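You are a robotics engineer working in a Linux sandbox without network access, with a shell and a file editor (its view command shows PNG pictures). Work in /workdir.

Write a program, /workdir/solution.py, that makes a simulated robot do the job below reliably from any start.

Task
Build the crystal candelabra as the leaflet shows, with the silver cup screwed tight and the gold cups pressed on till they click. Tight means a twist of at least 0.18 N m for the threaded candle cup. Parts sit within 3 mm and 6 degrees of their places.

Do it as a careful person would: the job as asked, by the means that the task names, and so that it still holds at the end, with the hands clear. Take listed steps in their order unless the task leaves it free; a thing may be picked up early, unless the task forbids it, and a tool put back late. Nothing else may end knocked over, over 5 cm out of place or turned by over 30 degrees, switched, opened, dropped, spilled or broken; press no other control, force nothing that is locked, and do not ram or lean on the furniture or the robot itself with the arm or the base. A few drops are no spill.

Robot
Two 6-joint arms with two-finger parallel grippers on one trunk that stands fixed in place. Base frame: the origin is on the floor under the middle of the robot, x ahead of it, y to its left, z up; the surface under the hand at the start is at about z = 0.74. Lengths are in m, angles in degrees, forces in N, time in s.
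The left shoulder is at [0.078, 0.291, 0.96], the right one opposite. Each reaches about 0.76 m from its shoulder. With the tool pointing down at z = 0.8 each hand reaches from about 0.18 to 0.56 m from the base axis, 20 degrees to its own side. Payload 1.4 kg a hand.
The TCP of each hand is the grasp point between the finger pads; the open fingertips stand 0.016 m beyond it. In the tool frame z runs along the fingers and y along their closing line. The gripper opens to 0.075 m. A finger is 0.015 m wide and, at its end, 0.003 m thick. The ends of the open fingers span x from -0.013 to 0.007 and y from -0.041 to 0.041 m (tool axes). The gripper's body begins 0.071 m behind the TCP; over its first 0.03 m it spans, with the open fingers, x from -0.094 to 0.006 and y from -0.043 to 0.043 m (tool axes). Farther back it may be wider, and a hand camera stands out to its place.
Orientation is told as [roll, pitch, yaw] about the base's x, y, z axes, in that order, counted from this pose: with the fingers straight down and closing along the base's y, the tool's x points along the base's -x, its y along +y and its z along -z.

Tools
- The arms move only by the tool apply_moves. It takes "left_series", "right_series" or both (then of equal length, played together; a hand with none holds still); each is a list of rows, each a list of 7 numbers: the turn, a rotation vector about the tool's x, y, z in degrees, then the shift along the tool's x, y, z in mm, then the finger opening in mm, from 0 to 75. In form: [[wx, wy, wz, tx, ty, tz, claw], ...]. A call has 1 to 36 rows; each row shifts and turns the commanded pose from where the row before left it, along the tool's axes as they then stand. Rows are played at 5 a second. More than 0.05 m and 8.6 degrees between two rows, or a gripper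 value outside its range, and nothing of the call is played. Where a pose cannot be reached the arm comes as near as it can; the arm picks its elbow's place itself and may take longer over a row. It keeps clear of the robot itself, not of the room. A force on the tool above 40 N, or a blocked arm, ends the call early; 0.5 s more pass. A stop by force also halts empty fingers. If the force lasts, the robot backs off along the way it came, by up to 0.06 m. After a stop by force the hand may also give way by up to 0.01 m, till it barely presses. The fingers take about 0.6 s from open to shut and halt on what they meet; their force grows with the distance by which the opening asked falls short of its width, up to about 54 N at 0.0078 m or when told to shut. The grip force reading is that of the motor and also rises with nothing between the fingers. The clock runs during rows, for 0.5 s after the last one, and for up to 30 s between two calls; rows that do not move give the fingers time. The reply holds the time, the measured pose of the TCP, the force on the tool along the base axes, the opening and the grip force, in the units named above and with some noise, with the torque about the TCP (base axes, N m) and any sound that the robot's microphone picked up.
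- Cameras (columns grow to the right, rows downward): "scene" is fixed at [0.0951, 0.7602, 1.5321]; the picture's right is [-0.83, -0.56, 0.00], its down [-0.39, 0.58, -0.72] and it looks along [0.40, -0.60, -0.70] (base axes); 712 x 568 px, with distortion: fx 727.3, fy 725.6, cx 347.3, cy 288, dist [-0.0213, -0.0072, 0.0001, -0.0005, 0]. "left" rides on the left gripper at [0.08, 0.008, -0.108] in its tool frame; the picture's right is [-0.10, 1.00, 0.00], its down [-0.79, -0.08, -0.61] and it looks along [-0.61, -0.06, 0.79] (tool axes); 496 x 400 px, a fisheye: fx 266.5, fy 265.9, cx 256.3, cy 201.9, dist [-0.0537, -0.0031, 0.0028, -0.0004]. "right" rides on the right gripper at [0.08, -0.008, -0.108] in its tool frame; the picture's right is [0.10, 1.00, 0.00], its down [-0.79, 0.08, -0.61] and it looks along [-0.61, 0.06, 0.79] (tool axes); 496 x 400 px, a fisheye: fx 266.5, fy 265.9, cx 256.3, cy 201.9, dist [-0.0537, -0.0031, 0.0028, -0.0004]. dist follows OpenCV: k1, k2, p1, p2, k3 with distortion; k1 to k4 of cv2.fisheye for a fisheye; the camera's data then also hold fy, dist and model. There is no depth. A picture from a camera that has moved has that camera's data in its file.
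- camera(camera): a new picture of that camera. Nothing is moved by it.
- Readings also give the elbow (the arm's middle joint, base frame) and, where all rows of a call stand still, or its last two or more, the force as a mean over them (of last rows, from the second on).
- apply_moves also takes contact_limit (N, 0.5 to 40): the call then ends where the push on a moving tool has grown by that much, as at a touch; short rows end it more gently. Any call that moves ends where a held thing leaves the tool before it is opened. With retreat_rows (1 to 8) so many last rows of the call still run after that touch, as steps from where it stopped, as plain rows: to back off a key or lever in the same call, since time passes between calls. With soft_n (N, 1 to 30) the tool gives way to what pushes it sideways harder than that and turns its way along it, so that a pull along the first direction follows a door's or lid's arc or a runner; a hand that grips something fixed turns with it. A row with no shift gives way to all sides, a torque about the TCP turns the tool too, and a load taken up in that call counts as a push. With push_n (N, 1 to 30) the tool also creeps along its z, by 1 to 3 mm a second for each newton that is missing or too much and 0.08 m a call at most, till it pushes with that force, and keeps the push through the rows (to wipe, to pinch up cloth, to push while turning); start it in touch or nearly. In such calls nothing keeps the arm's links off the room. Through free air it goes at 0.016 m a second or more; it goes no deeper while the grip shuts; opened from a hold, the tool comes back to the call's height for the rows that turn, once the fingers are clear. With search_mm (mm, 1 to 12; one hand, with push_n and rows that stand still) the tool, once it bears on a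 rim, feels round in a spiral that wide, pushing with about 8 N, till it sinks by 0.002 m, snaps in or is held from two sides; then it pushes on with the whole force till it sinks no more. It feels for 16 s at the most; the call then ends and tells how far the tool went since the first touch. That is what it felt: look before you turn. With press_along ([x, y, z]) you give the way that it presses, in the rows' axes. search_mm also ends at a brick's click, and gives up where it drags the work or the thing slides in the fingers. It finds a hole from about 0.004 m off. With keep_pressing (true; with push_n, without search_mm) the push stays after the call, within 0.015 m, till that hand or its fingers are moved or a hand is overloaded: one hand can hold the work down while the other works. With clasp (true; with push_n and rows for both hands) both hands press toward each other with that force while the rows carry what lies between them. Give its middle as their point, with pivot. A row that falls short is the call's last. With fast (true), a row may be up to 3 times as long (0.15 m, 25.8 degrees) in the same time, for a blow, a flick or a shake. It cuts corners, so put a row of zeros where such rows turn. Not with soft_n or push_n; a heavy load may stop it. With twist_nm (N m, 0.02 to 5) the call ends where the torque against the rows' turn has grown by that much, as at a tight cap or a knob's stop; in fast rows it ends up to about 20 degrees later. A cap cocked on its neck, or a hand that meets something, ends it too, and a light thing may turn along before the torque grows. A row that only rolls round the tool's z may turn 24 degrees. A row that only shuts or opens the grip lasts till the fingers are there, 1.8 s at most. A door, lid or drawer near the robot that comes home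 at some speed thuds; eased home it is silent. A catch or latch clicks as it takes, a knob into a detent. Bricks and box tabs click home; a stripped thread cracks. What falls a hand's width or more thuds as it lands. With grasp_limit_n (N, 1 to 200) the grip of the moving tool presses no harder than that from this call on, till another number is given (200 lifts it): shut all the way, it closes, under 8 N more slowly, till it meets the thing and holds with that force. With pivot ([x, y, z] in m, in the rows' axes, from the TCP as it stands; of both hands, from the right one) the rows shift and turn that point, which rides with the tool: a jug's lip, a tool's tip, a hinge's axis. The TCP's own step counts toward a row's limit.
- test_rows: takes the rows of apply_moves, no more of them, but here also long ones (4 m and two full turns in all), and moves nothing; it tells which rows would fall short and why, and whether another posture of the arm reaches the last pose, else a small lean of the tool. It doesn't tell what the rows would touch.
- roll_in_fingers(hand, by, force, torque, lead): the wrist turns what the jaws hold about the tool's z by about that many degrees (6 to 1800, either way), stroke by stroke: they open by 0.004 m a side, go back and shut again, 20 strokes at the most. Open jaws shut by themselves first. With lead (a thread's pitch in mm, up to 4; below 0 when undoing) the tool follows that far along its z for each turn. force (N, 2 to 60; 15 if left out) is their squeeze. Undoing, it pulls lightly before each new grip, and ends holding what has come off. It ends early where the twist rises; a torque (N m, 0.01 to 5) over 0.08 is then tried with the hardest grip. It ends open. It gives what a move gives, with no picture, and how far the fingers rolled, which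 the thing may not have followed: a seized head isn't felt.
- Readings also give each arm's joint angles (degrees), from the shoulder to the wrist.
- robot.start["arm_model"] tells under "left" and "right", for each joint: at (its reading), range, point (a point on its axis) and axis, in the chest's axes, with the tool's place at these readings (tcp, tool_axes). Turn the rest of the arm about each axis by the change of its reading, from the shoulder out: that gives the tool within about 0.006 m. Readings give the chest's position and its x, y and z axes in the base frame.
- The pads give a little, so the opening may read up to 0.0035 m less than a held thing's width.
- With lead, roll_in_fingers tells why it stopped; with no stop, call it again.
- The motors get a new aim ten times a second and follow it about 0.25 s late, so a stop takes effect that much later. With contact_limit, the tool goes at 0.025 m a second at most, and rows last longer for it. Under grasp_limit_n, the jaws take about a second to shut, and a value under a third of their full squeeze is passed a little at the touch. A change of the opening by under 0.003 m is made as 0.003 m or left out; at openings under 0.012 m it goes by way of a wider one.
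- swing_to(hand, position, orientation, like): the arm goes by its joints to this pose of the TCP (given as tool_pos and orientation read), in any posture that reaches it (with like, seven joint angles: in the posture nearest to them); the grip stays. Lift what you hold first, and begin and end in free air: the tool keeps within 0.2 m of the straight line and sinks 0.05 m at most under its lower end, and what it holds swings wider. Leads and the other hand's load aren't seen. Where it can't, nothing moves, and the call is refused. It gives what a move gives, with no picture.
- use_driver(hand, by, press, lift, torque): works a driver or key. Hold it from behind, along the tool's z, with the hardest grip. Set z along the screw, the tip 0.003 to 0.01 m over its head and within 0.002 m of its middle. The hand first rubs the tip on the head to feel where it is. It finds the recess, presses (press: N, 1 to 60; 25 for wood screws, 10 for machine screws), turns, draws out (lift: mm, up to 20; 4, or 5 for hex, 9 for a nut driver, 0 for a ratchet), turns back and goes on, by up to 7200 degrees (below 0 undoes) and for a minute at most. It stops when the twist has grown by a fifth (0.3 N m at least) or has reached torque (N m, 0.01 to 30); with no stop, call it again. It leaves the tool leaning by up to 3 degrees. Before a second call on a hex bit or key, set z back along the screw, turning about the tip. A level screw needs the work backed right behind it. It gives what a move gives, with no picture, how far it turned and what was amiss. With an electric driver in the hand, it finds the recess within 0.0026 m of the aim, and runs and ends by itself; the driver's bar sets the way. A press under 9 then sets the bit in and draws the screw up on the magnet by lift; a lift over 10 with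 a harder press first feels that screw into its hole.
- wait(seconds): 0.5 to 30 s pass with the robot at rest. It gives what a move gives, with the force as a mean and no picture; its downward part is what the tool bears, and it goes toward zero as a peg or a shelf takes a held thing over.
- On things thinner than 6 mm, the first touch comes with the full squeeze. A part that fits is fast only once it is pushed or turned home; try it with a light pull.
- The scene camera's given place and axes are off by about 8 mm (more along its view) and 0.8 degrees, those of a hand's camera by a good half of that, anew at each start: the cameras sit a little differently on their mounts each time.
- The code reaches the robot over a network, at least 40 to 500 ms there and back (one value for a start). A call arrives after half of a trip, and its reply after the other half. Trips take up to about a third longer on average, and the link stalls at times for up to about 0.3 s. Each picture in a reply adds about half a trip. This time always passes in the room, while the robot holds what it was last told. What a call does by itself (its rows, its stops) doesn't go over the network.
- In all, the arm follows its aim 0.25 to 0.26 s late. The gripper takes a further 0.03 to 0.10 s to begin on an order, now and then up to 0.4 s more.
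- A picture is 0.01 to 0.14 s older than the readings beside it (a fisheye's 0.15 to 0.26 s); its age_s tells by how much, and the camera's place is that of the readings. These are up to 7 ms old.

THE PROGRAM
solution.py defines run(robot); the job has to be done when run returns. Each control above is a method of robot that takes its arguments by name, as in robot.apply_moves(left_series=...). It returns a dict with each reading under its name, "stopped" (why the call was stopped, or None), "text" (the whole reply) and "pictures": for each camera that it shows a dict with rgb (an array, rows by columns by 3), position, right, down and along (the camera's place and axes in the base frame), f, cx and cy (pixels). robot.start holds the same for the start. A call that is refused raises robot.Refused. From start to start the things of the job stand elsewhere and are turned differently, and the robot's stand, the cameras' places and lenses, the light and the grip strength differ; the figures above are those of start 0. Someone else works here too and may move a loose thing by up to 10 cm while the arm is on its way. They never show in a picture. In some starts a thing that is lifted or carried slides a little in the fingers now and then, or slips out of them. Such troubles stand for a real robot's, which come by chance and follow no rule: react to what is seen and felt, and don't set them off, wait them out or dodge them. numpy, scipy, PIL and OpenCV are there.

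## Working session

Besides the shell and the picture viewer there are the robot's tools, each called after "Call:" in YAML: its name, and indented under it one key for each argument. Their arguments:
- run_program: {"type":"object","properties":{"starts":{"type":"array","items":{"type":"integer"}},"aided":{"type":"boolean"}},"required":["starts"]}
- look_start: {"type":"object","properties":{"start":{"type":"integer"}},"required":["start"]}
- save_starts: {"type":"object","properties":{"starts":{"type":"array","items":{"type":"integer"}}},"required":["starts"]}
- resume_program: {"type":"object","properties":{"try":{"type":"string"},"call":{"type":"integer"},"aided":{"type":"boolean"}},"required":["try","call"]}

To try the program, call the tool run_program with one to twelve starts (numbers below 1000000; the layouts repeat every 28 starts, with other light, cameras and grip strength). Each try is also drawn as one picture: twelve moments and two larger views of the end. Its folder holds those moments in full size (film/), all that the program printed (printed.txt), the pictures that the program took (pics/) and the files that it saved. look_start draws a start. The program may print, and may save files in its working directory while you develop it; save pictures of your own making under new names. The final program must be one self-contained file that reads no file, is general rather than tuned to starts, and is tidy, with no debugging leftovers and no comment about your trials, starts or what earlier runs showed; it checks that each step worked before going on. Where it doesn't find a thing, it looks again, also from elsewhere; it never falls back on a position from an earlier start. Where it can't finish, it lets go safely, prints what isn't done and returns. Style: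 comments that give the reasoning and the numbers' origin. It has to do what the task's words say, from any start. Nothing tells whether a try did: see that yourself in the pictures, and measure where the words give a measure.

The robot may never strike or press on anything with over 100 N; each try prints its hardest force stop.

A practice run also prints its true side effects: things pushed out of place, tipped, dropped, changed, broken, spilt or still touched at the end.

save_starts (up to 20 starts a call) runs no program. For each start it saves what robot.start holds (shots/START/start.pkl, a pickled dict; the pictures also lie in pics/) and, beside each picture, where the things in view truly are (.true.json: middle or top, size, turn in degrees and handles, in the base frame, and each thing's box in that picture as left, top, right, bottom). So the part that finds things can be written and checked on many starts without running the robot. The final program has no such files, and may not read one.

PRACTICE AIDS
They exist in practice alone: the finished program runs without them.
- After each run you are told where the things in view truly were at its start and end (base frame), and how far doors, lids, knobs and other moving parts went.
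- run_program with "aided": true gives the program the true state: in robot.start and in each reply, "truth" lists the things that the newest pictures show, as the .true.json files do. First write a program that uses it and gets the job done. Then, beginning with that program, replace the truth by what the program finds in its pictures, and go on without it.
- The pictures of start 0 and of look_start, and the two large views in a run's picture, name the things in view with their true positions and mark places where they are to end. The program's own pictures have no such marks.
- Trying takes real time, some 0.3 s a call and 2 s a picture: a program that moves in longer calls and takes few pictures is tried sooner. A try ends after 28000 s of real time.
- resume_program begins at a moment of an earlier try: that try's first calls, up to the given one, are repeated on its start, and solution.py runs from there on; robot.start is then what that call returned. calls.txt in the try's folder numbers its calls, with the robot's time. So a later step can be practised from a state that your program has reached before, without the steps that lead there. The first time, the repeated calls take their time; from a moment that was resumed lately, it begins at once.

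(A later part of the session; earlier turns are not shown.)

```bash
cd /workdir; cat src/32_parts.py src/40_fit.py src/45_calib.py
```

```text
# The kit's parts, each upright as in the leaflet with its lowest point at the origin. The sections
# (mm) are fitted to close-up pictures of the parts, good to about 0.3 mm.

def bead(radius, height):
    """A faceted ball with flat ends and a bore."""
    end, belt = (0.52 * radius, 0), (0.87 * radius, 0.2 * height)
    half = [(4.4, 0), end, belt]
    return Lathe(half + [(radius, height / 2)] + [(r, height - z) for r, z in half[::-1]])


def cup(stem, bore):
    """A candle cup on a stem of this length."""
    return Lathe([(bore, 0), (9, 0), (9, stem), (14.5, stem + 5), (14.5, stem + 27), (12.5, stem + 27), (11, stem + 22),
                  (11, stem + 5), (0, stem + 5), (0, stem + 2), (3.8, stem + 2), (3.8, 1.5)])


ROD_TOP = 170
FOOT = Shape("foot", [Lathe([(0, 0), (66, 0), (66, 9.5), (61.5, 12.7), (20, 19.3), (14, 26), (0, 26)]),
                      Lathe([(0, 20), (3.6, 20), (3.6, ROD_TOP - 1.7), (2.4, ROD_TOP), (0, ROD_TOP)])], 4)
LARGE_BALL = Shape("large ball", [bead(21, 34)])
SMALL_BALL = Shape("small ball", [bead(18, 30)])
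RING = Shape("spacer ring", [Lathe([(5.7, 0), (10, 0), (14, 2.7), (14, 11.3), (10, 14), (5.7, 14), (4.4, 12), (4.4, 2)])])
DISH = Shape("drip dish", [Lathe([(5.5, 0), (24.5, 0), (27, 3), (27, 12), (23.5, 12), (23.5, 4), (5.5, 4)])])
DROP = Shape("drop", [Lathe([(0, 0), (4.2, 13), (4, 47), (8, 47), (8, 57), (5, 60), (3.5, 60), (2.5, 62.5), (0, 62.5)])], 2)
GOLD_CUP = Shape("gold cup", [cup(8, 5.3)])
SILVER_CUP = Shape("silver cup", [cup(14, 4.4)])
CANDLE = Shape("candle", [Lathe([(0, 0), (10.2, 0), (10.2, 89), (1.5, 89), (4, 95), (0, 106)])])
POST = [(0, 0), (12.8, 0), (12.8, 10), (7.3, 15), (7.3, 19), (12, 25), (12, 28), (3.9, 28), (3.9, 39.5), (2.3, 42), (0, 42)]
POSTS = np.array([(120, 0, 0), (-120, 0, 0)])
EYES = np.array([(60, 0, 0), (-60, 0, 0), (0, 60, 0), (0, -60, 0)])
CROSS_ARM = Shape("cross arm", [
    Lathe([(5.6, 0), (14, 0), (14, 16), (5.6, 16), (4.4, 14), (4.4, 2)]), *[Lathe(POST, at) for at in POSTS],
    *[Lathe([(6.2, 0), (10.5, 0), (10.5, 10), (6.2, 10)], at) for at in EYES],
    *[Convex.box((s * a, s * b), (-5.3, 5.3), (0, 10)) for s in (1, -1) for a, b in ((11, 53), (67, 110))],
    *[Convex.box((-5.3, 5.3), (s * 11, s * 53), (0, 10)) for s in (1, -1)]])

# Weight (N) and the height of its middle (mm), from the arm's lag with the part in hand.
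WEIGHTS = {FOOT: (13.5, 9), LARGE_BALL: (0.8, 17), SMALL_BALL: (0.5, 15), RING: (0.4, 7), DISH: (0.3, 4), DROP: (0.2, 47),
           GOLD_CUP: (0.5, 16), SILVER_CUP: (0.5, 20), CANDLE: (0.25, 42), CROSS_ARM: (3.0, 8)}

# The gripper in the tool frame (mm), carved from pictures that each hand took of the other. A finger
# is given with its pad at y = 0, as rows of height, back edge, front edge and thickness.
FINGER_ROWS = (((16, -2, 7, 3), (0, -17.5, 7.3, 6.5)), ((0, -17.5, 7.3, 6.5), (-40, -64, 8, 23), (-55, -90, 8, 29)),
               ((-55, -90, 8, 29), (-70, -90, 8, 29)))
FINGERS = [Shape("finger", [Convex([(x, s * y, z) for z, back, front, thick in rows for x in (back, front)
                                    for y in (0, thick)]) for rows in FINGER_ROWS], 5) for s in (1, -1)]
PALM = Shape("palm", [Convex.box((-95, 7), (-44, 44), (-88, -69)), Convex.box((-95, -35), (-44, 44), (-69, -56)),
                      Lathe([(0, -205), (31, -205), (31, -84), (0, -84)], (-44, 0, 0))], 8)
CAMERA = {hand: Shape("camera", [Convex.box((74, 101), np.array([-13, 13]) + 8 * side, (-134, -107)),
                                 Convex.box((-15, 76), np.array([-5, 5]) + 8 * side, (-126, -114))], 6)
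          for hand, side in SIDE.items()}


def gripper(hand, tool, gap):
    """The bodies of a hand at a tool pose, fingers first."""
    fingers = [Body(shape, tool.shifted(tool.R[..., 1] * s * gap / 2)) for shape, s in zip(FINGERS, (1, -1))]
    return fingers + [Body(PALM, tool), Body(CAMERA[hand], tool)]


# Generous hulls of the upper arm, the forearm and the wrist, each in its link's axes (mm).
LINK_SHAPES = {1: Shape("upper arm", [Convex.box((-40, 40), (-48, 48), (-40, 304))], 15),
               2: Shape("forearm", [Convex([(x + a, y, z + b) for x, z in ((0, 0), (50, 60), (245, 60))
                                            for a in (-36, 36) for b in (-36, 36) for y in (-40, 40)])], 12),
               3: Shape("wrist", [Convex.box((-30, 108), (-36, 36), (-34, 82))], 10)}


# ======================================================================================
# Fitting shapes to the edges in pictures
# ======================================================================================

def sample(image, pixels, mode=cv2.INTER_LINEAR):
    """The image's values at any array of pixels; zero outside."""
    spots = np.ascontiguousarray(pixels, np.float32).reshape(-1, 2)
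    padded = np.zeros((-(-len(spots) // 1024) * 1024 + 1024, 2), np.float32)
    padded[:len(spots)] = spots
    values = cv2.remap(image, padded.reshape(-1, 1024, 2), None, mode)
    return values.reshape((-1,) + image.shape[2:])[:len(spots)].reshape(pixels.shape[:-1] + image.shape[2:])


class EdgeMap:
    """A picture's colour gradients, and from them how strongly an edge of each direction shows."""

    # Brightness and two colour differences. Those count more, since shadows leave them alone.
    CHANNELS = np.array([[0.33, 0.34, 0.33], [0.8, -0.8, 0], [0.4, 0.4, -0.8]], np.float32)

    def __init__(self, rgb):
        image = cv2.GaussianBlur(rgb.astype(np.float32) @ self.CHANNELS.T, (0, 0), 0.6)
        self.dx, self.dy = (cv2.Scharr(image, cv2.CV_32F, *d) / 32 for d in ((1, 0), (0, 1)))
        xx, yy, xy = ((a * b).sum(2) for a, b in ((self.dx, self.dx), (self.dy, self.dy), (self.dx, self.dy)))
        self.grain = math.sqrt(np.percentile((xx + yy)[100:300, 100:400], 30)) + 0.2
        usual = cv2.GaussianBlur(xx + yy, (0, 0), 1.5) + (2.5 * self.grain) ** 2
        # Doubled-angle form: against a curve's doubled normal it gives about 1 on an edge along the
        # curve, -1 on one across it, and nothing on average in clutter.
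        field = np.stack([xx - yy, 2 * xy], -1) / usual[..., None]
        self.fields = {0: field / np.maximum(norm(field), 1)[..., None]}

    def agreement(self, pixels, normals, blur=0):
        if blur not in self.fields:
            self.fields[blur] = cv2.GaussianBlur(self.fields[0], (0, 0), blur) * math.hypot(1, blur)
        field, x, y = sample(self.fields[blur], pixels), normals[..., 0], normals[..., 1]
        return field[..., 0] * (x * x - y * y) + field[..., 1] * 2 * x * y

    def peaks(self, pixels, normals, reach):
        """Edges met along each normal: their offsets (pixels) and their strengths (0 to 1, 0 for none)."""
        steps = np.arange(-reach - 0.5, reach + 0.6, 0.5)
        spots = pixels[:, None] + normals[:, None] * steps[:, None]
        dx, dy = sample(self.dx, spots, cv2.INTER_CUBIC), sample(self.dy, spots, cv2.INTER_CUBIC)
        x, y = normals[:, 0, None, None], normals[:, 1, None, None]
        across, along = norm(dx * x + dy * y), norm(dy * x - dx * y)
        before, here, after = across[:, :-2], across[:, 1:-1], across[:, 2:]
        offset = steps[1:-1] + 0.25 * (after - before) / np.maximum(2 * here - before - after, 1e-6)
        clear = np.maximum(here**2 - 3 * along[:, 1:-1] ** 2, 0)
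        strength = clear / (here**2 + (3 * self.grain) ** 2) * np.sqrt(here / (across.max(1)[:, None] + 1e-6))
        peak = (here > before) & (here >= after)
        return np.where(peak, offset, 0), strength * peak


def freedom(shift, tilt=0.0, spin=0.0, axes=np.eye(3)):
    """How far a pose may be off (one sigma), as columns of turn and shift, in the given axes."""
    sizes = np.r_[tilt, tilt, spin, np.broadcast_to(shift, 3)]
    return (np.kron(np.eye(2), axes) * sizes)[:, sizes > 0]


class Guess:
    """Bodies that move as one, their freedom about a pivot, and how far from it their edges count."""

    def __init__(self, bodies, free, pivot=None, within=np.inf):
        self.bodies, self.free, self.within = bodies, free, within
        self.pivot = bodies[0].middle if pivot is None else pivot
        self.start, self.state = [body.pose for body in bodies], np.zeros(free.shape[1])
        self.score = self.seen = 0.0

    def set(self, state):
        self.state, move = state, self.free @ state
        for body, pose in zip(self.bodies, self.start):
            body.pose = pose.turned(turn(move[:3]), self.pivot).shifted(move[3:])

    @property
    def centre(self):
        return self.pivot + self.free[3:] @ self.state

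    def edges(self, picture, others):
        edges = visible_edges(self.bodies, picture, others)
        return [column[norm(edges[0] - self.centre) < self.within] for column in edges]


def visible_edges(bodies, picture, others):
    """Edge points of the bodies that the picture shows: places, tangents and weights (pixels of edge)."""
    eye, found = picture.camera.p, []
    for body in bodies:
        points, tangents, normals, weights = body.shape.edges(body.pose.local(eye))
        found.append((body.pose @ points, tangents @ body.pose.R.T, normals @ body.pose.R.T, weights))
    points, tangents, normals, weights = [np.concatenate(column) for column in zip(*found)]
    keep = np.nonzero(sample(picture.free, picture.project(points), cv2.INTER_NEAREST))[0]
    keep = keep[~hidden(points[keep] + 0.4 * MM * normals[keep], eye, list(bodies) + others + picture.others)]
    points, tangents = points[keep], tangents[keep]
    shown = norm(np.cross(tangents, unit(points - eye))) * picture.focal[0] / norm(points - eye)
    return points, tangents, weights[keep] * shown


def edge_normals(picture, points, tangents):
    pixels = picture.project(points)
    return pixels, unit(picture.project(points + 1e-4 * tangents) - pixels)[..., ::-1] * [1, -1]


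def search(guess, pictures, others, count=600, blur=1.0):
    """Move the guess to where it agrees best with the pictures (turning it by a few degrees at most).

    Tries `count` states over its freedom, then more round the best of them; returns the best merit.
    """
    random, centre, views = np.random.default_rng(0), guess.centre, [guess.edges(p, others) for p in pictures]

    def merits(states, blur):
        moves = (states - guess.state) @ guess.free.T
        R, total = turn(moves[:, :3]).transpose(0, 2, 1), -2 * (states**2).sum(1)
        for picture, (points, tangents, weights) in zip(pictures, views):
            every = len(points) // 100 + 1
            pixels, normals = edge_normals(picture, centre + moves[:, None, 3:] + (points[::every] - centre) @ R, tangents[::every] @ R)
            total += picture.edges.agreement(pixels, normals, blur) @ weights[::every] * every
        return total

    size = len(guess.state)
    states = np.r_[[guess.state], random.normal(0, 1.1, (count, size))]
    best = states[np.argsort(-merits(states, blur))[:8]]
    states = (best + random.normal(0, min(0.4, 1.5 * count ** (-1 / size)), (count // 16, 8, size))).reshape(-1, size)
    states = np.r_[best, states]
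    total = merits(states, min(blur, 1.0))
    guess.set(states[np.argmax(total)])
    return total.max()


def fit(guesses, pictures, others=(), reach=4.0, play=1.0):
    """Draw the guesses onto the pictures' edges, from up to `reach` pixels away.

    Each camera may be off a little too, alike for all guesses, so their places relative to each
    other come out better than their own. Sets each guess's score (0 to 1) and pixels of edge seen.
    """
    ends = np.cumsum([0] + [len(g.state) for g in guesses] + [6] * len(pictures))
    blocks = [slice(a, b) for a, b in zip(ends, ends[1:])]
    loose, nudges = np.r_[[0.1 * DEG] * 3, [0.3 * MM] * 3] * play, np.zeros((len(pictures), 6))
    tolerances = np.r_[np.geomspace(reach / 2, 0.6, 5), 0.6]
    for round_, tolerance in enumerate(tolerances):
        if round_ % 3 == 0:
            rest = [list(others) + [b for h in guesses if h is not g for b in h.bodies] for g in guesses]
            edges = [[g.edges(p, r) for p in pictures] for g, r in zip(guesses, rest)]
            frames = [g.bodies[0].pose.inv() for g in guesses]
        now = np.concatenate([g.state for g in guesses] + [nudges.ravel()])
        H, b = np.eye(len(now)), -now
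        for guess, block, frame, views in zip(guesses, blocks, frames, edges):
            moved, guess.score, guess.seen = guess.bodies[0].pose @ frame, 0.0, 1e-6
            for picture, own, nudge, (points, tangents, weights) in zip(pictures, blocks[len(guesses):], nudges * loose, views):
                if not len(points):
                    continue
                eye = picture.camera.p
                points, tangents = moved @ points, tangents @ moved.R.T
                shown = points + nudge[3:] + np.cross(nudge[:3], points - eye)
                pixels, normals = edge_normals(picture, shown, tangents)
                offsets, strengths = picture.edges.peaks(pixels, normals, max(2.0, round(2.5 * tolerance)))
                pull = strengths * np.exp(-0.5 * (offsets / tolerance) ** 2)
                miss, sure = (pull * offsets).sum(1) / (pull.sum(1) + 1e-9), pull.max(1)
                slope = ((picture.project(shown[:, None] + 1e-5 * np.eye(3)) - pixels[:, None]) * normals[:, None]).sum(2) / 1e-5
                J = np.zeros((len(points), len(now)))
                J[:, block] = np.c_[np.cross(points - guess.centre, slope), slope] @ guess.free
                J[:, own] = np.c_[np.cross(points - eye, slope), slope] * loose
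                # An edge's errors hang together over some 8 pixels of its length.
                weighted = J.T * (weights * sure / 8 / tolerance**2)
                H, b = H + weighted @ J, b + weighted @ miss
                guess.score, guess.seen = guess.score + weights @ sure, guess.seen + weights.sum()
            guess.score /= guess.seen
        spread = np.linalg.inv(H)
        now = now + 1.3 * spread @ b
        for guess, block in zip(guesses, blocks):
            guess.set(now[block])
            guess.spread = guess.free @ spread[block, block] @ guess.free.T
        nudges = now[ends[len(guesses)]:].reshape(-1, 6)
    return nudges * loose

def find_features(picture):
    """SIFT points off the gripper, as rays in the camera's axes and unit descriptors."""
    grey = cv2.cvtColor(picture.rgb, cv2.COLOR_RGB2GRAY)
    mask = cv2.erode(picture.free.astype(np.uint8), np.ones((9, 9), np.uint8))
    points, looks = cv2.SIFT_create(contrastThreshold=0.02).detectAndCompute(grey, mask)
    if len(points) < 2:
        return np.zeros((0, 3)), np.zeros((0, 128), np.float32)
    # Large blobs shift with the viewpoint. OpenCV's SIFT reads a quarter pixel too far.
    small = np.array([p.size < 6 for p in points])
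    rays = picture.local_rays(np.array([p.pt for p in points]) - 0.25)
    return rays[small], np.sqrt(looks / looks.sum(1, keepdims=True))[small]


def match_features(a, b):
    """Index pairs that choose each other clearly and agree on one relative camera pose."""
    (rays_a, looks_a), (rays_b, looks_b) = a, b
    none = np.zeros((0, 2), int)
    if min(len(rays_a), len(rays_b)) < 15:
        return none
    alike = looks_a @ looks_b.T
    best = alike.argmax(1)
    second, first = (1 - np.partition(alike, -2, axis=1)[:, -2:]).T
    i = np.nonzero((alike.argmax(0)[best] == np.arange(len(best))) & (first < 0.64 * second))[0]
    if len(i) < 15:
        return none
    u, v = rays_a[i], rays_b[best[i]]
    _, good = cv2.findEssentialMat(u[:, :2] / u[:, 2:], v[:, :2] / v[:, 2:], np.eye(3), cv2.RANSAC, 0.999, 0.004)
    return none if good is None or good.sum() < 15 else np.c_[i, best[i]][good[:, 0] > 0]


class Calibration:
    """Bundle adjustment of the arms' errors on whatever points the pictures share."""

    # What the model leaves unexplained in a single picture (play in the joints).
    PLAY = np.r_[[0.07 * DEG] * 3, [0.15 * MM] * 3]

    def __init__(self, models):
        self.models, self.pictures, self.features, self.matches = models, [], [], []

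    def add(self, picture):
        features = find_features(picture)
        self.matches += [(len(self.features), k, match_features(features, known))
                         for k, known in enumerate(self.features)]
        self.pictures.append(picture)
        self.features.append(features)

    def tracks(self):
        """Chains of matched points, one per picture at most, as (picture, track, ray) arrays."""
        chain = {}
        for i, k, pairs in sorted(self.matches, key=lambda m: -len(m[2])):
            for a, b in pairs.tolist():
                one, two = chain.setdefault((i, a), {i: a}), chain.setdefault((k, b), {k: b})
                if one is not two and not one.keys() & two.keys():
                    one.update(two)
                    chain.update({seen: one for seen in two.items()})
        chains = [c for c in {id(c): c for c in chain.values()}.values() if len(c) >= 3]
        seen = [(i, n, self.features[i][0][a]) for n, c in enumerate(chains) for i, a in c.items()]
        if len(chains) < 100:
            raise Trouble("the pictures share too few points to calibrate the arms")
        return [np.array(column) for column in zip(*seen)]

    def solve(self, rough=20.0):
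        """Fit the errors; `rough` is how many pixels the present model may be off."""
        shot, track, local = self.tracks()
        count, points, each = len(self.pictures), track.max() + 1, len(ArmModel.USUAL)
        focal = self.pictures[0].focal[0]
        nudges, weight, far = np.zeros((count, 6)), np.ones(len(shot)), np.ones(len(shot))
        prior = np.r_[ArmModel.SCATTER, ArmModel.SCATTER, np.tile(self.PLAY, count)] ** -2.0

        def total(index, size, values):
            out = np.zeros((size,) + values.shape[1:])
            np.add.at(out, index, values)
            return out

        # The tolerance shrinks step by step, so that wrong matches drop out as the model improves.
        for tolerance in np.r_[np.geomspace(rough, 0.7, 14), [0.7] * 4]:
            eye = np.array([p.camera.p for p in self.pictures])[shot]
            ray = np.einsum("nij,nj->ni", np.array([p.camera.R for p in self.pictures])[shot], local)
            for _ in range(2):
                across = (np.eye(3) - ray[:, :, None] * ray[:, None]) * (weight / far**2)[:, None, None]
                place = np.linalg.solve(total(track, points, across) + 1e-9 * np.eye(3),
                                        total(track, points, across @ eye[..., None]))[..., 0]
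                far = np.maximum(norm(place[track] - eye), 0.1)
            to = unit(place[track] - eye)
            miss = (to - ray) * focal
            weight = (1 + (norm(miss) / tolerance) ** 2) ** -2.0 * (far > 0.1) + 1e-6
            by_point = (np.eye(3) - to[:, :, None] * to[:, None]) * (focal / far)[:, None, None]
            J = np.concatenate([skew(ray) * focal, -by_point, by_point], 2)
            weighted = J.transpose(0, 2, 1) * (weight * 2 / tolerance**2)[:, None, None]
            H, g = weighted @ J, (weighted @ miss[..., None])[..., 0]
            # Eliminate the points (Schur complement), which leaves six unknowns a picture.
            cross = np.zeros((count, 6, points, 3))
            cross[shot, :, track] = H[:, :6, 6:]
            inner = np.linalg.inv(total(track, points, H[:, 6:, 6:]) + 0.01 * np.eye(3))
            through = (cross.reshape(-1, points, 3).transpose(1, 0, 2) @ inner).transpose(1, 0, 2).reshape(6 * count, -1)
            S = -through @ cross.reshape(6 * count, -1).T
            b = total(shot, count, g[:, :6]).ravel() - through @ total(track, points, g[:, 6:]).ravel()
            T = np.c_[np.zeros((6 * count, 2 * each)), np.eye(6 * count)]
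            for i, (picture, own) in enumerate(zip(self.pictures, total(shot, count, H[:, :6, :6]))):
                rows, first = slice(6 * i, 6 * i + 6), each * HANDS.index(picture.hand)
                S[rows, rows] += own
                T[rows, first:first + each] = picture.model.camera_slopes(picture.read, picture.torque)
            now = np.concatenate([self.models[h].errors - ArmModel.USUAL for h in HANDS] + [nudges.ravel()])
            step = -np.linalg.solve(T.T @ S @ T + np.diag(prior), T.T @ b + prior * now)
            for k, hand in enumerate(HANDS):
                self.models[hand].set(self.models[hand].errors + step[each * k:each * (k + 1)])
            nudges += step[2 * each:].reshape(-1, 6)
            for picture, nudge in zip(self.pictures, nudges):
                picture.place(nudge)
        self.nudges = nudges
        self.support = np.bincount(shot, norm(miss) < 1, count)
        self.points = place[np.bincount(track, norm(miss) < 0.7, points) >= 4]
        return float(np.median(norm(miss)))
```

```bash
cd /workdir; cat src/50_motion.py src/55_grips.py
```

```text
# ======================================================================================
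# Keeping clear of things, and moving an arm
# ======================================================================================

class Obstacles:
    """Surface dots to keep clear of, sorted into cells so that most can be ruled out at once."""

    def __init__(self, dots):
        dots = np.concatenate([[(0, 0, -1.0)], *dots])
        cells, index, self.counts = np.unique(np.floor(dots / (16 * MM)) @ [1, 1e3, 1e6],
                                              return_inverse=True, return_counts=True)
        self.dots, self.firsts = dots[np.argsort(index)], np.cumsum(self.counts) - self.counts
        low, high = np.minimum.reduceat(self.dots, self.firsts), np.maximum.reduceat(self.dots, self.firsts)
        self.centres, self.radii = (low + high) / 2, norm(high - low) / 2

    def gap(self, body, within):
        """The body's distance from the dots at each of its poses, told only up to `within`."""
        poses = body.pose[...]
        gaps = np.full(len(poses.p), within)
        pose, cell = np.nonzero(cdist(poses @ body.shape.middle, self.centres) < self.radii + body.shape.radius + within)
        rough = body.shape.distance(poses[pose].local(self.centres[cell]))
        np.minimum.at(gaps, pose, rough + self.radii[cell])
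        near = (rough - self.radii[cell] < gaps[pose]) & (gaps[pose] > 0)
        pose, cell = pose[near], cell[near]
        counts = self.counts[cell]
        dot = np.repeat(self.firsts[cell] - np.cumsum(counts) + counts, counts) + np.arange(counts.sum())
        pose = np.repeat(pose, counts)
        np.minimum.at(gaps, pose, body.shape.distance(poses[pose].local(self.dots[dot])))
        return gaps


def height(body):
    """How far the body's lowest point is above the table."""
    return body.pose.p[..., 2] + (body.pose.R[..., 2, :] @ body.shape.hull.T).min(-1) - TABLE


def off_trunk(body):
    """How far a body is from where the controller would hold it off the robot itself.

    Postures that it refuses come within about 0.025 m of a bench (x up to 0.153, z up to 0.855) or of
    the arms' stands on it (0.054 m round each first axis, z up to 1.005).
    """
    x, y, z = np.moveaxis(body.pose.p[..., None, :] + body.shape.corners @ body.pose.R.swapaxes(-1, -2), -1, 0)
    stand = np.hypot(np.maximum(np.hypot(x - 0.06, np.abs(y) - 0.3) - 0.054, 0), np.maximum(z - 1.005, 0))
    return np.minimum(np.hypot(np.maximum(x - 0.153, 0), np.maximum(z - 0.855, 0)), stand).min(-1) - 0.022


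def ways_out(tool):
    """Directions in which an open hand may leave what stands between its fingers."""
    level = unit(tool.axis * [1, 1, 0] - 0.01 * tool.R[:, 0])
    return unit(np.array([-tool.axis, UP - tool.axis, UP, -level, 0.3 * UP - level]))


def joint_line(a, b, step):
    """Postures from a (left out) to b, so that no part of the arm moves much more than a step between two."""
    count = max(1, math.ceil(norm((b - a) * JOINT_LEVERS) / step))
    return a + (b - a) * (np.arange(1, count + 1) / count)[:, None]


JOINT_LEVERS = np.array([0.5, 0.5, 0.45, 0.25, 0.2, 0.14])  # about how far the hand is from each axis


class Arm:
    """One arm in true coordinates, with the part that it holds."""

    def __init__(self, rig, hand):
        self.rig, self.hand, self.model = rig, hand, ArmModel(hand)
        self.aim, self.claw = self.read, 75 * MM
        self.held = self.grip = self.way = None  # the part, its pose in the tool frame, and the kind of grip
        self.load = NO_LOAD  # what the command makes up for

    @property
    def other(self):
        return self.rig.arms[OTHER[self.hand]]

    def reading(self, name):
        return np.asarray(self.rig.reading[f"{self.hand}_{name}"], float)

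    @property
    def read(self):
        roll, pitch, yaw = self.reading("orientation") * DEG
        return Pose(about(2, yaw) @ about(1, pitch) @ about(0, roll) @ np.diag([-1.0, 1, -1]), self.reading("tool_pos"))

    @property
    def q(self):
        read = inverse(self.model.stated, self.read)
        return self.model.true_joints(read, self.model.torque(read, self.load))

    @property
    def tool(self):
        return forward(self.model.base, self.q)

    @property
    def gap(self):
        return float(self.reading("finger_gap"))

    def joints(self, tool):
        return inverse(self.model.base, tool)

    def bodies(self, q=None, gap=None):
        """Fingers, palm, camera and links, now or at the given postures."""
        q = self.q if q is None else q
        origins, axes = link_frames(self.model.base, q)
        links = [Body(shape, Pose(axes[..., k, :, :], origins[..., k, :])) for k, shape in LINK_SHAPES.items()]
        return gripper(self.hand, forward(self.model.base, q), self.gap if gap is None else gap) + links

    def clearance(self, q, obstacles, gap=None, cargo=None, within=0.03, table=True):
        """For each posture, how far the arm and its cargo (a body in the tool frame) are from table and obstacles."""
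        bodies = self.bodies(q, gap)
        if cargo:
            bodies.append(Body(cargo.shape, forward(self.model.base, q) @ cargo.pose))
        clear = np.minimum.reduce([height(body) for body in bodies if table] + [np.full(len(q), within)]
                                  + [off_trunk(body) for body in bodies[:4] + bodies[6:]])
        for body in bodies:
            live = np.nonzero(clear > 0)[0]
            clear[live] = np.minimum(clear[live], obstacles.gap(Body(body.shape, body.pose[live]), within))
        return clear

    @property
    def cargo(self):
        return self.held and Body(self.held.shape, self.grip)

    def route(self, goal, obstacles, margin=18 * MM):
        """A free way to a posture: straight if it can be, else over a roadmap whose legs are checked on demand."""
        ends = np.array([self.q, goal])
        room = self.clearance(ends, obstacles, cargo=self.cargo)
        room -= 0.3 * np.abs(room)

        def free(q):
            # Near an end that is itself close to something, the margin is only built up gradually.
            need = (room + cdist(q * JOINT_LEVERS, ends * JOINT_LEVERS) ** 2 / 1.5).min(1)
            return self.clearance(q, obstacles, cargo=self.cargo, within=margin) >= np.minimum(need, margin)

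        nodes, random = ends, np.random.default_rng(0)
        blocked, known = {}, set()
        for spread in (0, 0.15, 0.3, 0.6):
            if spread:
                more = ends[0] + (ends[1] - ends[0]) * random.uniform(-0.1, 1.1, (150, 1)).clip(0, 1)
                more += random.normal(0, spread, more.shape) - np.array([0, 1, 0.5, -1, 0, 0]) * spread
                # The way out of a tight place is mostly straight back or up.
                for tool in (forward(self.model.base, end) for end in ends if len(nodes) == 2):
                    out = ways_out(tool)[:, None] * np.array([0.03, 0.06, 0.11])[:, None]
                    more = np.r_[self.joints(tool.shifted(np.r_[out.reshape(-1, 3), out[:, 2] + 0.1 * UP])), more]
                more = more[self.model.slack(more) > 1 * DEG]
                nodes = np.r_[nodes, more[free(more)][:80]]
            cost, hands = cdist(nodes * JOINT_LEVERS, nodes * JOINT_LEVERS) + 0.05, forward(self.model.base, nodes).p
            legs, news = hands - hands[:, None], list(blocked.items())
            for _ in range(80):
                # Legs that take the hand past a place where another leg was blocked are tried later.
                for (i, k), place in news:
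                    share = np.clip((legs * (place - hands)[:, None]).sum(2) / (norm(legs) ** 2 + 1e-9), 0, 1)
                    cost += 0.08 * np.exp(-(norm((hands - place)[:, None] + share[..., None] * legs) / 0.04) ** 2)
                    cost[i, k] = cost[k, i] = np.inf
                before, path = dijkstra(cost, indices=1, return_predecessors=True)[1], [0]
                if before[0] < 0:
                    break
                while path[-1] != 1:
                    path.append(before[path[-1]])
                for leg in zip(path, path[1:]):
                    if leg not in known:
                        line = joint_line(nodes[leg[0]], nodes[leg[1]], 12 * MM)
                        if len(hits := line[~free(line)]):
                            news = [(leg, forward(self.model.base, hits[len(hits) // 2]).p)]
                            blocked.update(news)
                            break
                    known.add(leg)
                else:
                    return nodes[path]
        if margin > 10 * MM:
            return self.route(goal, obstacles, 7 * MM)
        raise Trouble(f"no free way for the {self.hand} arm")

    def rows(self, aims):
        """Rows that take the commanded pose through these poses."""
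        rows = []
        for aim in aims:
            move = np.r_[rotvec(self.aim.R.T @ aim.R) / DEG, self.aim.local(aim.p) / MM]
            rows.append([*move.tolist(), float(np.clip(self.claw / MM, 0, 75))])
            self.aim = aim
        return rows

    def play(self, aims, **options):
        """Command these poses in turn; returns why the move was stopped, if it was."""
        for first in range(0, len(aims), 36):
            stopped = self.rig.call("apply_moves", **{f"{self.hand}_series": self.rows(aims[first:first + 36])}, **options)
            if not stopped and "out of reach" in self.rig.reading["text"]:
                stopped = "held back by its reach"
            if stopped:
                self.aim = self.command(self.q, self.load)
                return stopped
        return None

    def command(self, q, load):
        """What to ask of the soft joints so that they come to rest at q under this load."""
        lead = load_torque(self.model.base, q, load) / STIFFNESS
        return forward(self.model.stated, self.model.read_joints(q, load) - lead)

    @property
    def lag(self):
        """How far the tool trails its command for other reasons than its load: friction, or a touch."""
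        return self.aim.minus(self.command(self.q, self.load))

    def follow(self, nodes):
        """Travel through these postures, at some two thirds of what a row may do."""
        # The commanded pose is only known by adding up rows; on average it has no lag.
        self.aim = self.aim.plus(-0.3 * self.lag)
        legs = [joint_line(a, b, 2 * MM) for a, b in zip(nodes, nodes[1:])]
        corners = np.cumsum([len(leg) for leg in legs]) - 1
        dense, aims, last = self.command(np.concatenate(legs), self.load), [], self.aim
        for k in range(corners[-1] + 1):
            move = dense[k].minus(last)
            if k in corners or norm(move[:3]) > 7 * DEG or norm(move[3:]) > 35 * MM:
                aims.append(last := dense[k])
        if stopped := self.play(aims + [last]):
            raise Trouble(f"the {self.hand} arm was {stopped}")

    def glide(self, goal, step=10 * MM, load=None, **options):
        """Move the tool straight to a pose, keeping its present lag; a new load is taken up first."""
        start, lag, load = self.tool, self.lag, self.load if load is None else load
        move, aims = goal.minus(start), []
        ramp = int(norm(load[:3] - self.load[:3]) / 3)
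        for k in range(ramp):
            force = self.load[:3] + (load[:3] - self.load[:3]) * (k + 1) / (ramp + 1)
            aims.append(self.command(self.q, np.r_[force, load[3:]]).plus(lag))
        count = max(1, math.ceil(norm(move[3:]) / step), math.ceil(norm(move[:3]) / (5 * DEG)))
        q = self.joints(start.plus(move * (np.arange(1, count + 1) / count)[:, None]))
        if self.model.slack(q).min() < -1 * DEG:
            raise Trouble(f"out of reach of the {self.hand} arm")
        line, self.load = self.command(q, load).plus(lag), load
        return self.play(aims + [line[k] for k in [*range(count), count - 1]], **options)

    def settle(self, goal, within=1 * MM, tries=3):
        """Work off what friction has left of a move."""
        for _ in range(tries):
            if norm(goal.p - self.tool.p) < within:
                break
            self.glide(goal)

    def weight(self, share=1.0):
        """The load of the part in the fingers."""
        weight, middle = WEIGHTS[self.held.shape]
        return np.r_[-UP * weight * share, self.grip @ (UP * middle * MM)]

    def set_claw(self, opening, **options):
        self.claw = opening
        return self.play([self.aim], **options)


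# ======================================================================================
# Choosing grips
# ======================================================================================

SPINS = Pose(about(2, np.arange(36) * 10 * DEG), np.zeros((36, 3)))
# Spots on the pad (x, z in the tool frame, mm) that may bear on a part, and what each costs: the
# nearer to the fingertips, the less pad there is round it.
PAD_SPOTS = (((-2, 1), 0.0), ((0, 6), 0.1), ((1, 9.5), 0.3), ((3, 11.5), 0.6), ((3, 13), 1.2))
# Where each part can be gripped: place (mm), width there (mm), heading of the fingers' plane.
HOLDS = {
    FOOT: [((0, 0, 138), 7, 0)], LARGE_BALL: [((0, 0, 17), 41, 0)], SMALL_BALL: [((0, 0, 15), 35, 0)],
    RING: [((0, 0, 8), 27.5, 0)], DISH: [((0, 0, 8.5), 53.6, 0)], CANDLE: [((0, 0, 66), 20.4, 0)],
    DROP: [((0, 0, 52.5), 16, 0), ((0, 0, 27), 8.4, 0)],
    GOLD_CUP: [((0, 0, 25), 29, 0), ((0, 0, 4), 18, 0)], SILVER_CUP: [((0, 0, 31), 29, 0), ((0, 0, 7), 18, 0)],
    CROSS_ARM: [((0, -32, 8), 11, 90), ((0, -32, 8), 11, -90), ((-32, 0, 8), 11, 0), ((-32, 0, 8), 11, 180)]}


class Grip:
    """A way to hold a part: the tool's pose in the part's frame.

    The pitch is 0 with the fingers pointing down the part's axis, and grows as they lean forward.
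    """

    def __init__(self, shape, hold, pitch, spot, cost):
        place, width, heading = HOLDS[shape][hold]
        self.shape, self.hold, self.pitch, self.cost, self.width = shape, hold, pitch, cost, width * MM
        self.spot = np.array([spot[0], 0, spot[1]]) * MM
        R = attitude(heading * DEG, pitch)
        self.tool = Pose(R, np.array(place) * MM - R @ self.spot)

    def fits(self):
        """Whether the fingers close on the intended place and the part stays off the palm."""
        dots = self.shape.dots
        bodies = gripper("left", self.tool, self.width + 2 * MM)
        return (min(b.distance(dots).min() for b in bodies[:2]) > 0
                and min(b.distance(dots).min() for b in bodies[2:]) > 4 * MM)


@functools.cache
def grips_of(shape):
    return [Grip(shape, hold, pitch * DEG, spot, cost) for hold in range(len(HOLDS[shape]))
            for pitch in range(-180, 180, 6) for spot, cost in PAD_SPOTS]


def spins_of(shape):
    return SPINS[::18] if shape is CROSS_ARM else SPINS


def strain(arm, q):
    """A cost for postures near a joint's stop or with the elbow nearly straight; inf when out of reach."""
    slack = np.minimum(arm.model.slack(q), np.nan_to_num(q[..., 2] + 70 * DEG))
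    return np.where(slack > 2 * DEG, np.maximum(1 - slack / (14 * DEG), 0) ** 2 * 1.5, np.inf)


def crowding(clear, least=1.5 * MM):
    """A cost for passing close to things."""
    return np.where(clear > least, np.maximum(1 - clear / (9 * MM), 0) ** 2 * 2, np.inf)
```

```bash
cd /workdir; cat src/60_rig.py src/70_survey.py src/x_dev.py
```

```text
# ======================================================================================
# The robot with what it knows of the table, and its skills
# ======================================================================================

class Part(Body):
    """A part of the kit."""

    def __init__(self, shape, pose):
        super().__init__(shape, pose)
        self.built, self.host = False, None  # whether it is in its place, and on which part

    def __str__(self):
        return self.shape.name


class Rig:
    def __init__(self, robot):
        self.robot, self.reading = robot, robot.start
        self.arms = {hand: Arm(self, hand) for hand in HANDS}
        self.parts, self.clutter, self.heard = [], np.zeros((0, 3)), ""

    def call(self, control, **arguments):
        self.reading = getattr(self.robot, control)(**arguments)
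        self.heard += str(self.reading.get("heard", ""))
        for arm in self.arms.values():
            if arm.held:
                arm.held.pose = arm.tool @ arm.grip
        return self.reading["stopped"]

    def picture(self, arm):
        data = self.robot.camera(camera=arm.hand)["pictures"][arm.hand]
        return Picture(data, arm.model, arm.gap, arm.other.bodies(), arm.load)

    def others(self, *parts):
        return [part for part in self.parts if part not in parts]

    def family(self, part):
        """The part with all that sits on it."""
        return [part] + [member for child in self.parts if child.host is part for member in self.family(child)]

    def obstacles(self, arm=None, but=()):
        """What stands on the table and, for a given arm, the other arm too."""
        bodies = self.others(*but, *[a.held for a in self.arms.values()])
        if arm:
            bodies += arm.other.bodies() + [part for part in [arm.other.held] if part and part not in but]
        return Obstacles([self.clutter] + [body.dots() for body in bodies])

    def park(self, arm):
        side = SIDE[arm.hand]
        rest = arm.joints(Pose(attitude(10 * DEG * side, 25 * DEG), [0.33, 0.38 * side, 1.03]))
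        if np.abs(arm.q - rest).max() > 3 * DEG:
            arm.follow(arm.route(rest, self.obstacles(arm)))

    def travel(self, arm, q):
        """Take an arm to a posture; the other one steps aside if it is in the way."""
        obstacles = self.obstacles(arm)
        near = Obstacles([body.dots() for body in arm.other.bodies()])
        if not arm.other.held and min(near.gap(b, 0.03).min() for b in arm.bodies(joint_line(arm.q, q, 0.03))) < 0.02:
            self.park(arm.other)
            obstacles = self.obstacles(arm)
        arm.follow(arm.route(q, obstacles))

    # ---- taking things -----------------------------------------------------------------

    def grip_costs(self, arm, grip, tools, obstacles, spare, ways, floor=1.5 * MM):
        """The cost of reaching each tool pose with the fingers open by `spare` more than the grip needs.

        `ways` are offsets (poses x ways x 3) from which the hand may come. Returns costs and the best offsets.
        """
        cost, best = strain(arm, arm.joints(tools)), ways[:, 0].copy()
        opening = min(grip.width + spare, 75 * MM)
        bodies = gripper(arm.hand, tools, opening)
        cost[np.minimum(height(bodies[0]), height(bodies[1])) < floor] = np.inf
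        cost += crowding(height(bodies[3]) - 2 * MM) + crowding(height(bodies[2]))
        live = np.nonzero(np.isfinite(cost))[0]
        if len(live):
            cost[live] += crowding(arm.clearance(arm.joints(tools[live]), obstacles, opening, within=9 * MM, table=False))
            live = live[np.isfinite(cost[live])]
        if len(live):
            shifts = ways[live, :, None] * np.array([0.25, 0.6, 1])[:, None]
            q = arm.joints(Pose(tools.R[live, None, None], tools.p[live, None, None] + shifts))
            trip = strain(arm, q).max(2)
            ok = np.isfinite(trip)
            if ok.any():
                clear = arm.clearance(q[ok].reshape(-1, 6), obstacles, opening, within=9 * MM, table=False)
                trip[ok] += crowding(clear).reshape(-1, 3).max(1)
            trip += 0.05 * np.arange(trip.shape[1])
            cost[live] += 0.5 * trip.min(1)
            best[live] = ways[live, trip.argmin(1)]
        return cost, best

    def way_to_take(self, arm, part, grip, obstacles):
        """The cheapest way for an arm to take a part with this grip: cost, tool pose, where it comes from."""
        tools = part.pose @ spins_of(part.shape) @ grip.tool
        ways = unit(np.stack([UP - tools.axis, 0 * tools.p + UP, -tools.axis], 1)) * 40 * MM
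        cost, ways = self.grip_costs(arm, grip, tools, obstacles, SPARE, ways)
        # The fingers should close level, and the wrist be turned no further than need be.
        cost += 6 * np.abs(tools.R[:, 2, 1]) + 0.15 * np.nan_to_num(arm.joints(tools)[:, 4:] ** 2).sum(1)
        best = np.argmin(cost)
        return cost[best], tools[best], ways[best]

    def way_to_put(self, arm, grip, seats, obstacles, rise=30 * MM):
        """The cheapest of the part's end poses for this grip: cost and that pose."""
        tools = seats @ grip.tool
        cost, _ = self.grip_costs(arm, grip, tools, obstacles, 10 * MM, 0 * tools.p[:, None] + UP * rise)
        cost += 0.4 * np.nan_to_num(arm.joints(tools)[:, 4:] ** 2).sum(1)
        best = np.argmin(cost)
        return cost[best], seats[best]

    def refit(self, part, pictures, shift, turn_=0.0):
        """Find a part that rests on the table again, near where it was."""
        guess = Guess([part], freedom([shift, shift, 0], 0, turn_))
        others = self.others(part)
        search(guess, pictures, others, 800, 1.5)
        fit([guess], pictures, others)
        return guess

    def take(self, arm, part, grip, force):
        _, tool, way = self.way_to_take(arm, part, grip, self.obstacles())
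        arm.claw = min(grip.width + SPARE, 75 * MM)
        self.travel(arm, arm.joints(tool.shifted(way)))
        before = part.pose
        round_ = part.shape is not CROSS_ARM and part.pose.axis[2] > 0.9
        guess = self.refit(part, [self.picture(arm)], 3 * MM, 0 if round_ else 4 * DEG)
        tool = part.pose @ before.inv() @ tool
        arm.settle(tool.shifted(way * 0.5), 2 * MM, 1)
        arm.glide(tool)
        arm.settle(tool, 1.2 * MM)
        self.close_on(arm, part, grip, force)
        arm.glide(arm.tool.shifted(UP * 30 * MM), load=arm.weight())

    def close_on(self, arm, part, grip, force):
        arm.set_claw(0, grasp_limit_n=force)
        if not -4 * MM < arm.gap - grip.width < 2.5 * MM:
            raise Trouble(f"the fingers closed to {arm.gap / MM:.1f} mm on the {part}")
        # The pads square the part up and centre it.
        held = arm.tool.inv() @ part.pose
        place = held @ (np.array(HOLDS[part.shape][grip.hold][0]) * MM)
        across = held.R @ grip.tool.R[:, 1] if part.shape is CROSS_ARM else unit(np.eye(3)[1] - held.axis * held.axis[1])
        across = across * np.sign(across[1])
        arm.held, arm.grip, arm.way = part, held.turned(swing(across, np.eye(3)[1]), place).shifted([0, -place[1], 0]), grip
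        part.pose = arm.tool @ arm.grip

    def held_guess(self, arm, loose=1.0):
        """The part in the fingers can slide between the pads and swivel about the closing line."""
        tool = arm.tool
        sizes = np.r_[1 * DEG, 2 * DEG * loose, 1 * DEG, 1.5 * MM * loose, 0.7 * MM, 1.5 * MM * loose]
        return Guess([arm.held], np.kron(np.eye(2), tool.R) * sizes, tool @ arm.way.spot)

    def see_held(self, arm, pictures, loose=1.0):
        guess, others = self.held_guess(arm, loose), self.others(arm.held)
        search(guess, pictures, others)
        fit([guess], pictures, others, play=0.3 if len(pictures) == 1 else 2)
        arm.grip = arm.tool.inv() @ arm.held.pose
        return guess

    def let_go(self, arm, spare=10 * MM):
        if norm(arm.load[:3]) > 1:
            arm.glide(arm.tool, load=arm.weight(0))
        part, arm.held = arm.held, None
        arm.set_claw(min(arm.gap + spare + 2 * MM, 75 * MM))
        return part

    def back_off(self, arm, far=35 * MM):
        """Draw the open hand out along whichever line leaves most room."""
        tool, obstacles = arm.tool, self.obstacles(arm)
        ways = ways_out(tool) * far
        q = arm.joints(tool.shifted(ways[:, None] * np.array([0.2, 0.45, 0.7, 1])[:, None]))
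        reach = (arm.model.slack(q) > 1 * DEG).all(1)
        room = np.full(len(ways), -1.0)
        room[reach] = np.log(np.maximum(arm.clearance(q[reach].reshape(-1, 6), obstacles), 1e-4) / 1e-4).reshape(-1, 4).sum(1)
        arm.glide(tool.shifted(ways[np.argmax(room)]), load=NO_LOAD)

    # ---- looking -----------------------------------------------------------------------

    def viewpoint(self, arm, spot, merit, far=(0.14, 0.24), obstacles=None, hiding=(), spots=None):
        """A posture from which the arm's camera sees a spot; `merit` rates the directions toward the camera."""
        random, count = np.random.default_rng(1), 6000
        out = unit(random.normal(size=(count, 3)))
        out[:, 2] = np.abs(out[:, 2]) * 1.15 - 0.15
        out, distance = unit(out), random.uniform(*far, count)
        # The spot is to lie in the half of the picture that the fingers leave free.
        tilt = about(0, random.uniform(8, 26, count) * DEG) @ about(1, random.uniform(-35, 35, count) * DEG)
        down = unit(np.cross(out, random.normal(size=(count, 3))))
        R = np.stack([np.cross(down, -out), down, -out], -1) @ tilt.swapaxes(1, 2)
        q = arm.joints(Pose(R, spot + out * distance[:, None]) @ arm.model.mount.inv())
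        cost = strain(arm, q) - merit(out) + 6 * distance + 0.5 * np.nan_to_num(norm((q - arm.q) * JOINT_LEVERS))
        order = np.argsort(cost)[:np.isfinite(cost).sum()]
        obstacles, spots = obstacles or self.obstacles(arm), np.array([spot] if spots is None else spots)
        for some in np.array_split(order, max(1, len(order) // 25)):
            for k in some[arm.clearance(q[some], obstacles, cargo=arm.cargo) > 22 * MM]:
                if hidden(spots, spot + out[k] * distance[k], hiding).mean() < 0.3:
                    return q[k]
        raise Trouble(f"the {arm.hand} camera has no view of the work")


SPARE = 16 * MM

# Postures of the left arm (degrees; the right one mirrors them) from which its camera covers its half
# of the table. They were picked to tell as much as can be about the arm's errors, with the hand above
# z = 0.95 (the rod ends at 0.91) and short of the leaflet.
SURVEY = np.array([(-9, -10, 25, 68, 3, -22), (-34, 19, -6, 78, 33, -92), (-30, 33, -30, 72, 14, -106),
                   (-25, 5, 16, 79, -25, -101), (-40, 5, 25, 10, 15, -60), (29, 28, -20, 77, 3, -39),
                   (-4, 22, -10, 78, 0, -26), (-19, 18, -7, 62, 3, 20), (-27, 30, -25, 77, -1, 37),
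                   (-45, 12, 5, 30, -5, 10), (-7, 17, 4, 78, 24, 65), (2, 27, -20, 78, 0, 60),
                   (33, 28, -22, 70, -23, 89), (37, 7, 10, 65, -36, 77), (41, -33, 41, 59, -23, 46),
                   (30, -15, 45, 10, -45, 50)]) * DEG


def grid(*axes):
    return np.stack(np.meshgrid(*axes, indexing="ij"), -1)


class Surveyor(Fitter):
    def look_round(self):
        pictures = []
        for arm in self.arms.values():
            self.park(arm.other)
            arm.claw = 75 * MM
            for posture in SURVEY * np.where([1, 0, 0, 0, 1, 1], SIDE[arm.hand], 1):
                self.travel(arm, posture)
                pictures.append(self.picture(arm))
        self.park(arm)
        return pictures

    def first_look(self):
        # Until the table has been seen, anything may stand on it as high as the rod, or as the leaflet at the back.
        across = np.arange(-0.75, 0.75, 0.015)
        self.clutter = np.r_[grid(np.arange(0.2, 0.67, 0.015), across, [0.915]).reshape(-1, 3),
                             grid([0.66], across, np.arange(0.93, 1.1, 0.015)).reshape(-1, 3)]
        return self.look_round()

# ---------------- development harness (never part of the final program) ----------------
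import pickle, os, time, traceback
np.set_printoptions(precision=2,suppress=True,linewidth=170)
SHAPES={s.name:s for s in HOLDS}
class Counted:
    def __init__(s,robot,n=0): s.r,s.n,s.start,s.pics,s.spent=robot,n,robot.start,[],0.
    def __getattr__(s,name):
        if name=='Refused': return s.r.Refused
        def f(**kw):
            t=time.time();r=getattr(s.r,name)(**kw);s.n+=1;s.spent+=time.time()-t
            if name!='camera' and name!='test_rows':
                extra=[l for l in r['text'].split('\n') if not l.startswith(('t:','left_','right_','chest','left joints','right joints'))]
                if extra: print(f'   [{s.n}] {name}:',' | '.join(extra))
            return r
        return f
def P2(p): return None if p is None else (p.R,p.p)
def snapshot(rig,**more):
    ix=lambda p:None if p is None else rig.parts.index(p)
    return dict(n=rig.robot.n,parts=[(p.shape.name,P2(p.pose),{k:(ix(v) if k=='host' else v) for k,v in vars(p).items() if k not in('shape','pose')}) for p in rig.parts],clutter=rig.clutter,
        arms={h:dict(err=a.model.errors,aim=P2(a.aim),claw=a.claw,load=a.load,held=ix(a.held),grip=P2(a.grip),way=(a.way.hold,a.way.pitch,a.way.spot[::2]/MM,a.way.cost) if a.held else None) for h,a in rig.arms.items()},reading={k:v for k,v in rig.reading.items() if k not in('pictures','truth')},**more)
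def restore(rig,d):
    rig.parts=[]
    for n,p,v in d['parts']: rig.parts.append(Part(SHAPES[n],Pose(*p)));vars(rig.parts[-1]).update(v)
    for p in rig.parts: p.host=None if p.host is None else rig.parts[p.host]
    rig.clutter=d['clutter']
    if 'reading' in d: rig.reading=d['reading']
    for h,a in rig.arms.items():
        e=d['arms'][h];a.model.set(e['err'])
        if 'aim' in e:
            a.aim,a.claw,a.load=Pose(*e['aim']),e['claw'],e['load']
            if e['held'] is not None: a.held=rig.parts[e['held']];a.grip=Pose(*e['grip']);a.way=Grip(a.held.shape,*e['way']) if isinstance(e['way'],tuple) else grips_of(a.held.shape)[0]
    rig.robot.n=d.get('n',0)
def checkpoint(rig,name,**more):
    pickle.dump(snapshot(rig,**more),open(f'ck_{name}.pkl','wb'));print(f'== checkpoint {name} at call {rig.robot.n} t={rig.reading["t"]}')
def overlay(p,bodies,others=(),size=400,zoom=None,centre=None,gain=1.3,draw=True):
    c=p.project(bodies[0].middle if centre is None else centre)
    r=zoom or min(150,max(14,1.25*bodies[0].shape.radius*p.focal[0]/norm(bodies[0].middle-p.camera.p)))
    k=size/(2*r);M=np.array([[-k,0,size/2+k*c[0]],[0,-k,size/2+k*c[1]]])
    im=cv2.warpAffine(np.clip(p.rgb*gain,0,255).astype('u1'),M,(size,size),flags=cv2.INTER_CUBIC)
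    if draw:
        pts,t,w=visible_edges(bodies,p,list(others))
        for x in p.project(pts)@M[:,:2].T+M[:,2]: cv2.circle(im,(int(x[0]*8),int(x[1]*8)),5,(0,255,0),-1,cv2.LINE_AA,3)
    return im
DEV={'n':0,'rig':None}
_picture=Rig.picture
def picture(self,arm):
    data=self.robot.camera(camera=arm.hand)['pictures'][arm.hand]
    p=Picture(data,arm.model,arm.gap,arm.other.bodies(),arm.load);p.n=self.robot.n;DEV['rig']=self
    os.makedirs('raw',exist_ok=True)
    d=snapshot(self,data=data,hand=arm.hand);d['clutter']=None
    pickle.dump(d,open(f'raw/{p.n:04d}.pkl','wb'))
    return p
Rig.picture=picture
_fit=fit
def fit(guesses,pictures,others=(),**kw):
    out=_fit(guesses,pictures,others,**kw)
    if DEV['rig'] is not None and len(pictures)<=3 and not DEV.get('quiet'):
        os.makedirs('dbg',exist_ok=True)
        print(f'   fit@{[p.n for p in pictures]}','; '.join(f"{g.bodies[0].shape.name} s={g.score:.2f} n={g.seen:.0f} d={(g.free@g.state)[3:]/MM} r={(g.free@g.state)[:3]/DEG}" for g in guesses))
        for p,nu in zip(pictures,out):
            keep=p.camera;p.camera=Pose(turn(-nu[:3])@keep.R,keep.p-nu[3:])
            im=overlay(p,[b for g in guesses for b in g.bodies],others,size=320,zoom=None if len(guesses)==1 else 65 if guesses[-1].within<1 else 170);p.camera=keep
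            cv2.putText(im,f'{p.n} {p.hand[0]} '+' '.join(f'{g.score:.2f}' for g in guesses),(3,14),0,.5,(255,255,0),1,cv2.LINE_AA)
            DEV['n']+=1;cv2.imwrite(f'dbg/{p.n:04d}_{DEV["n"]:03d}.jpg',im[:,:,::-1],[1,93])
    return out

def jlag(a): return (inverse(a.model.stated,a.aim)-inverse(a.model.stated,a.command(a.q,a.load)))/DEG
def tell(a,tag): print(f'   {tag}: lag',a.lag[3:]/MM,'jlag',jlag(a),'tau',load_torque(a.model.base,a.q,a.load)[1:5],'F',a.reading('contact_force'),'gap',round(a.gap/MM,1))
```

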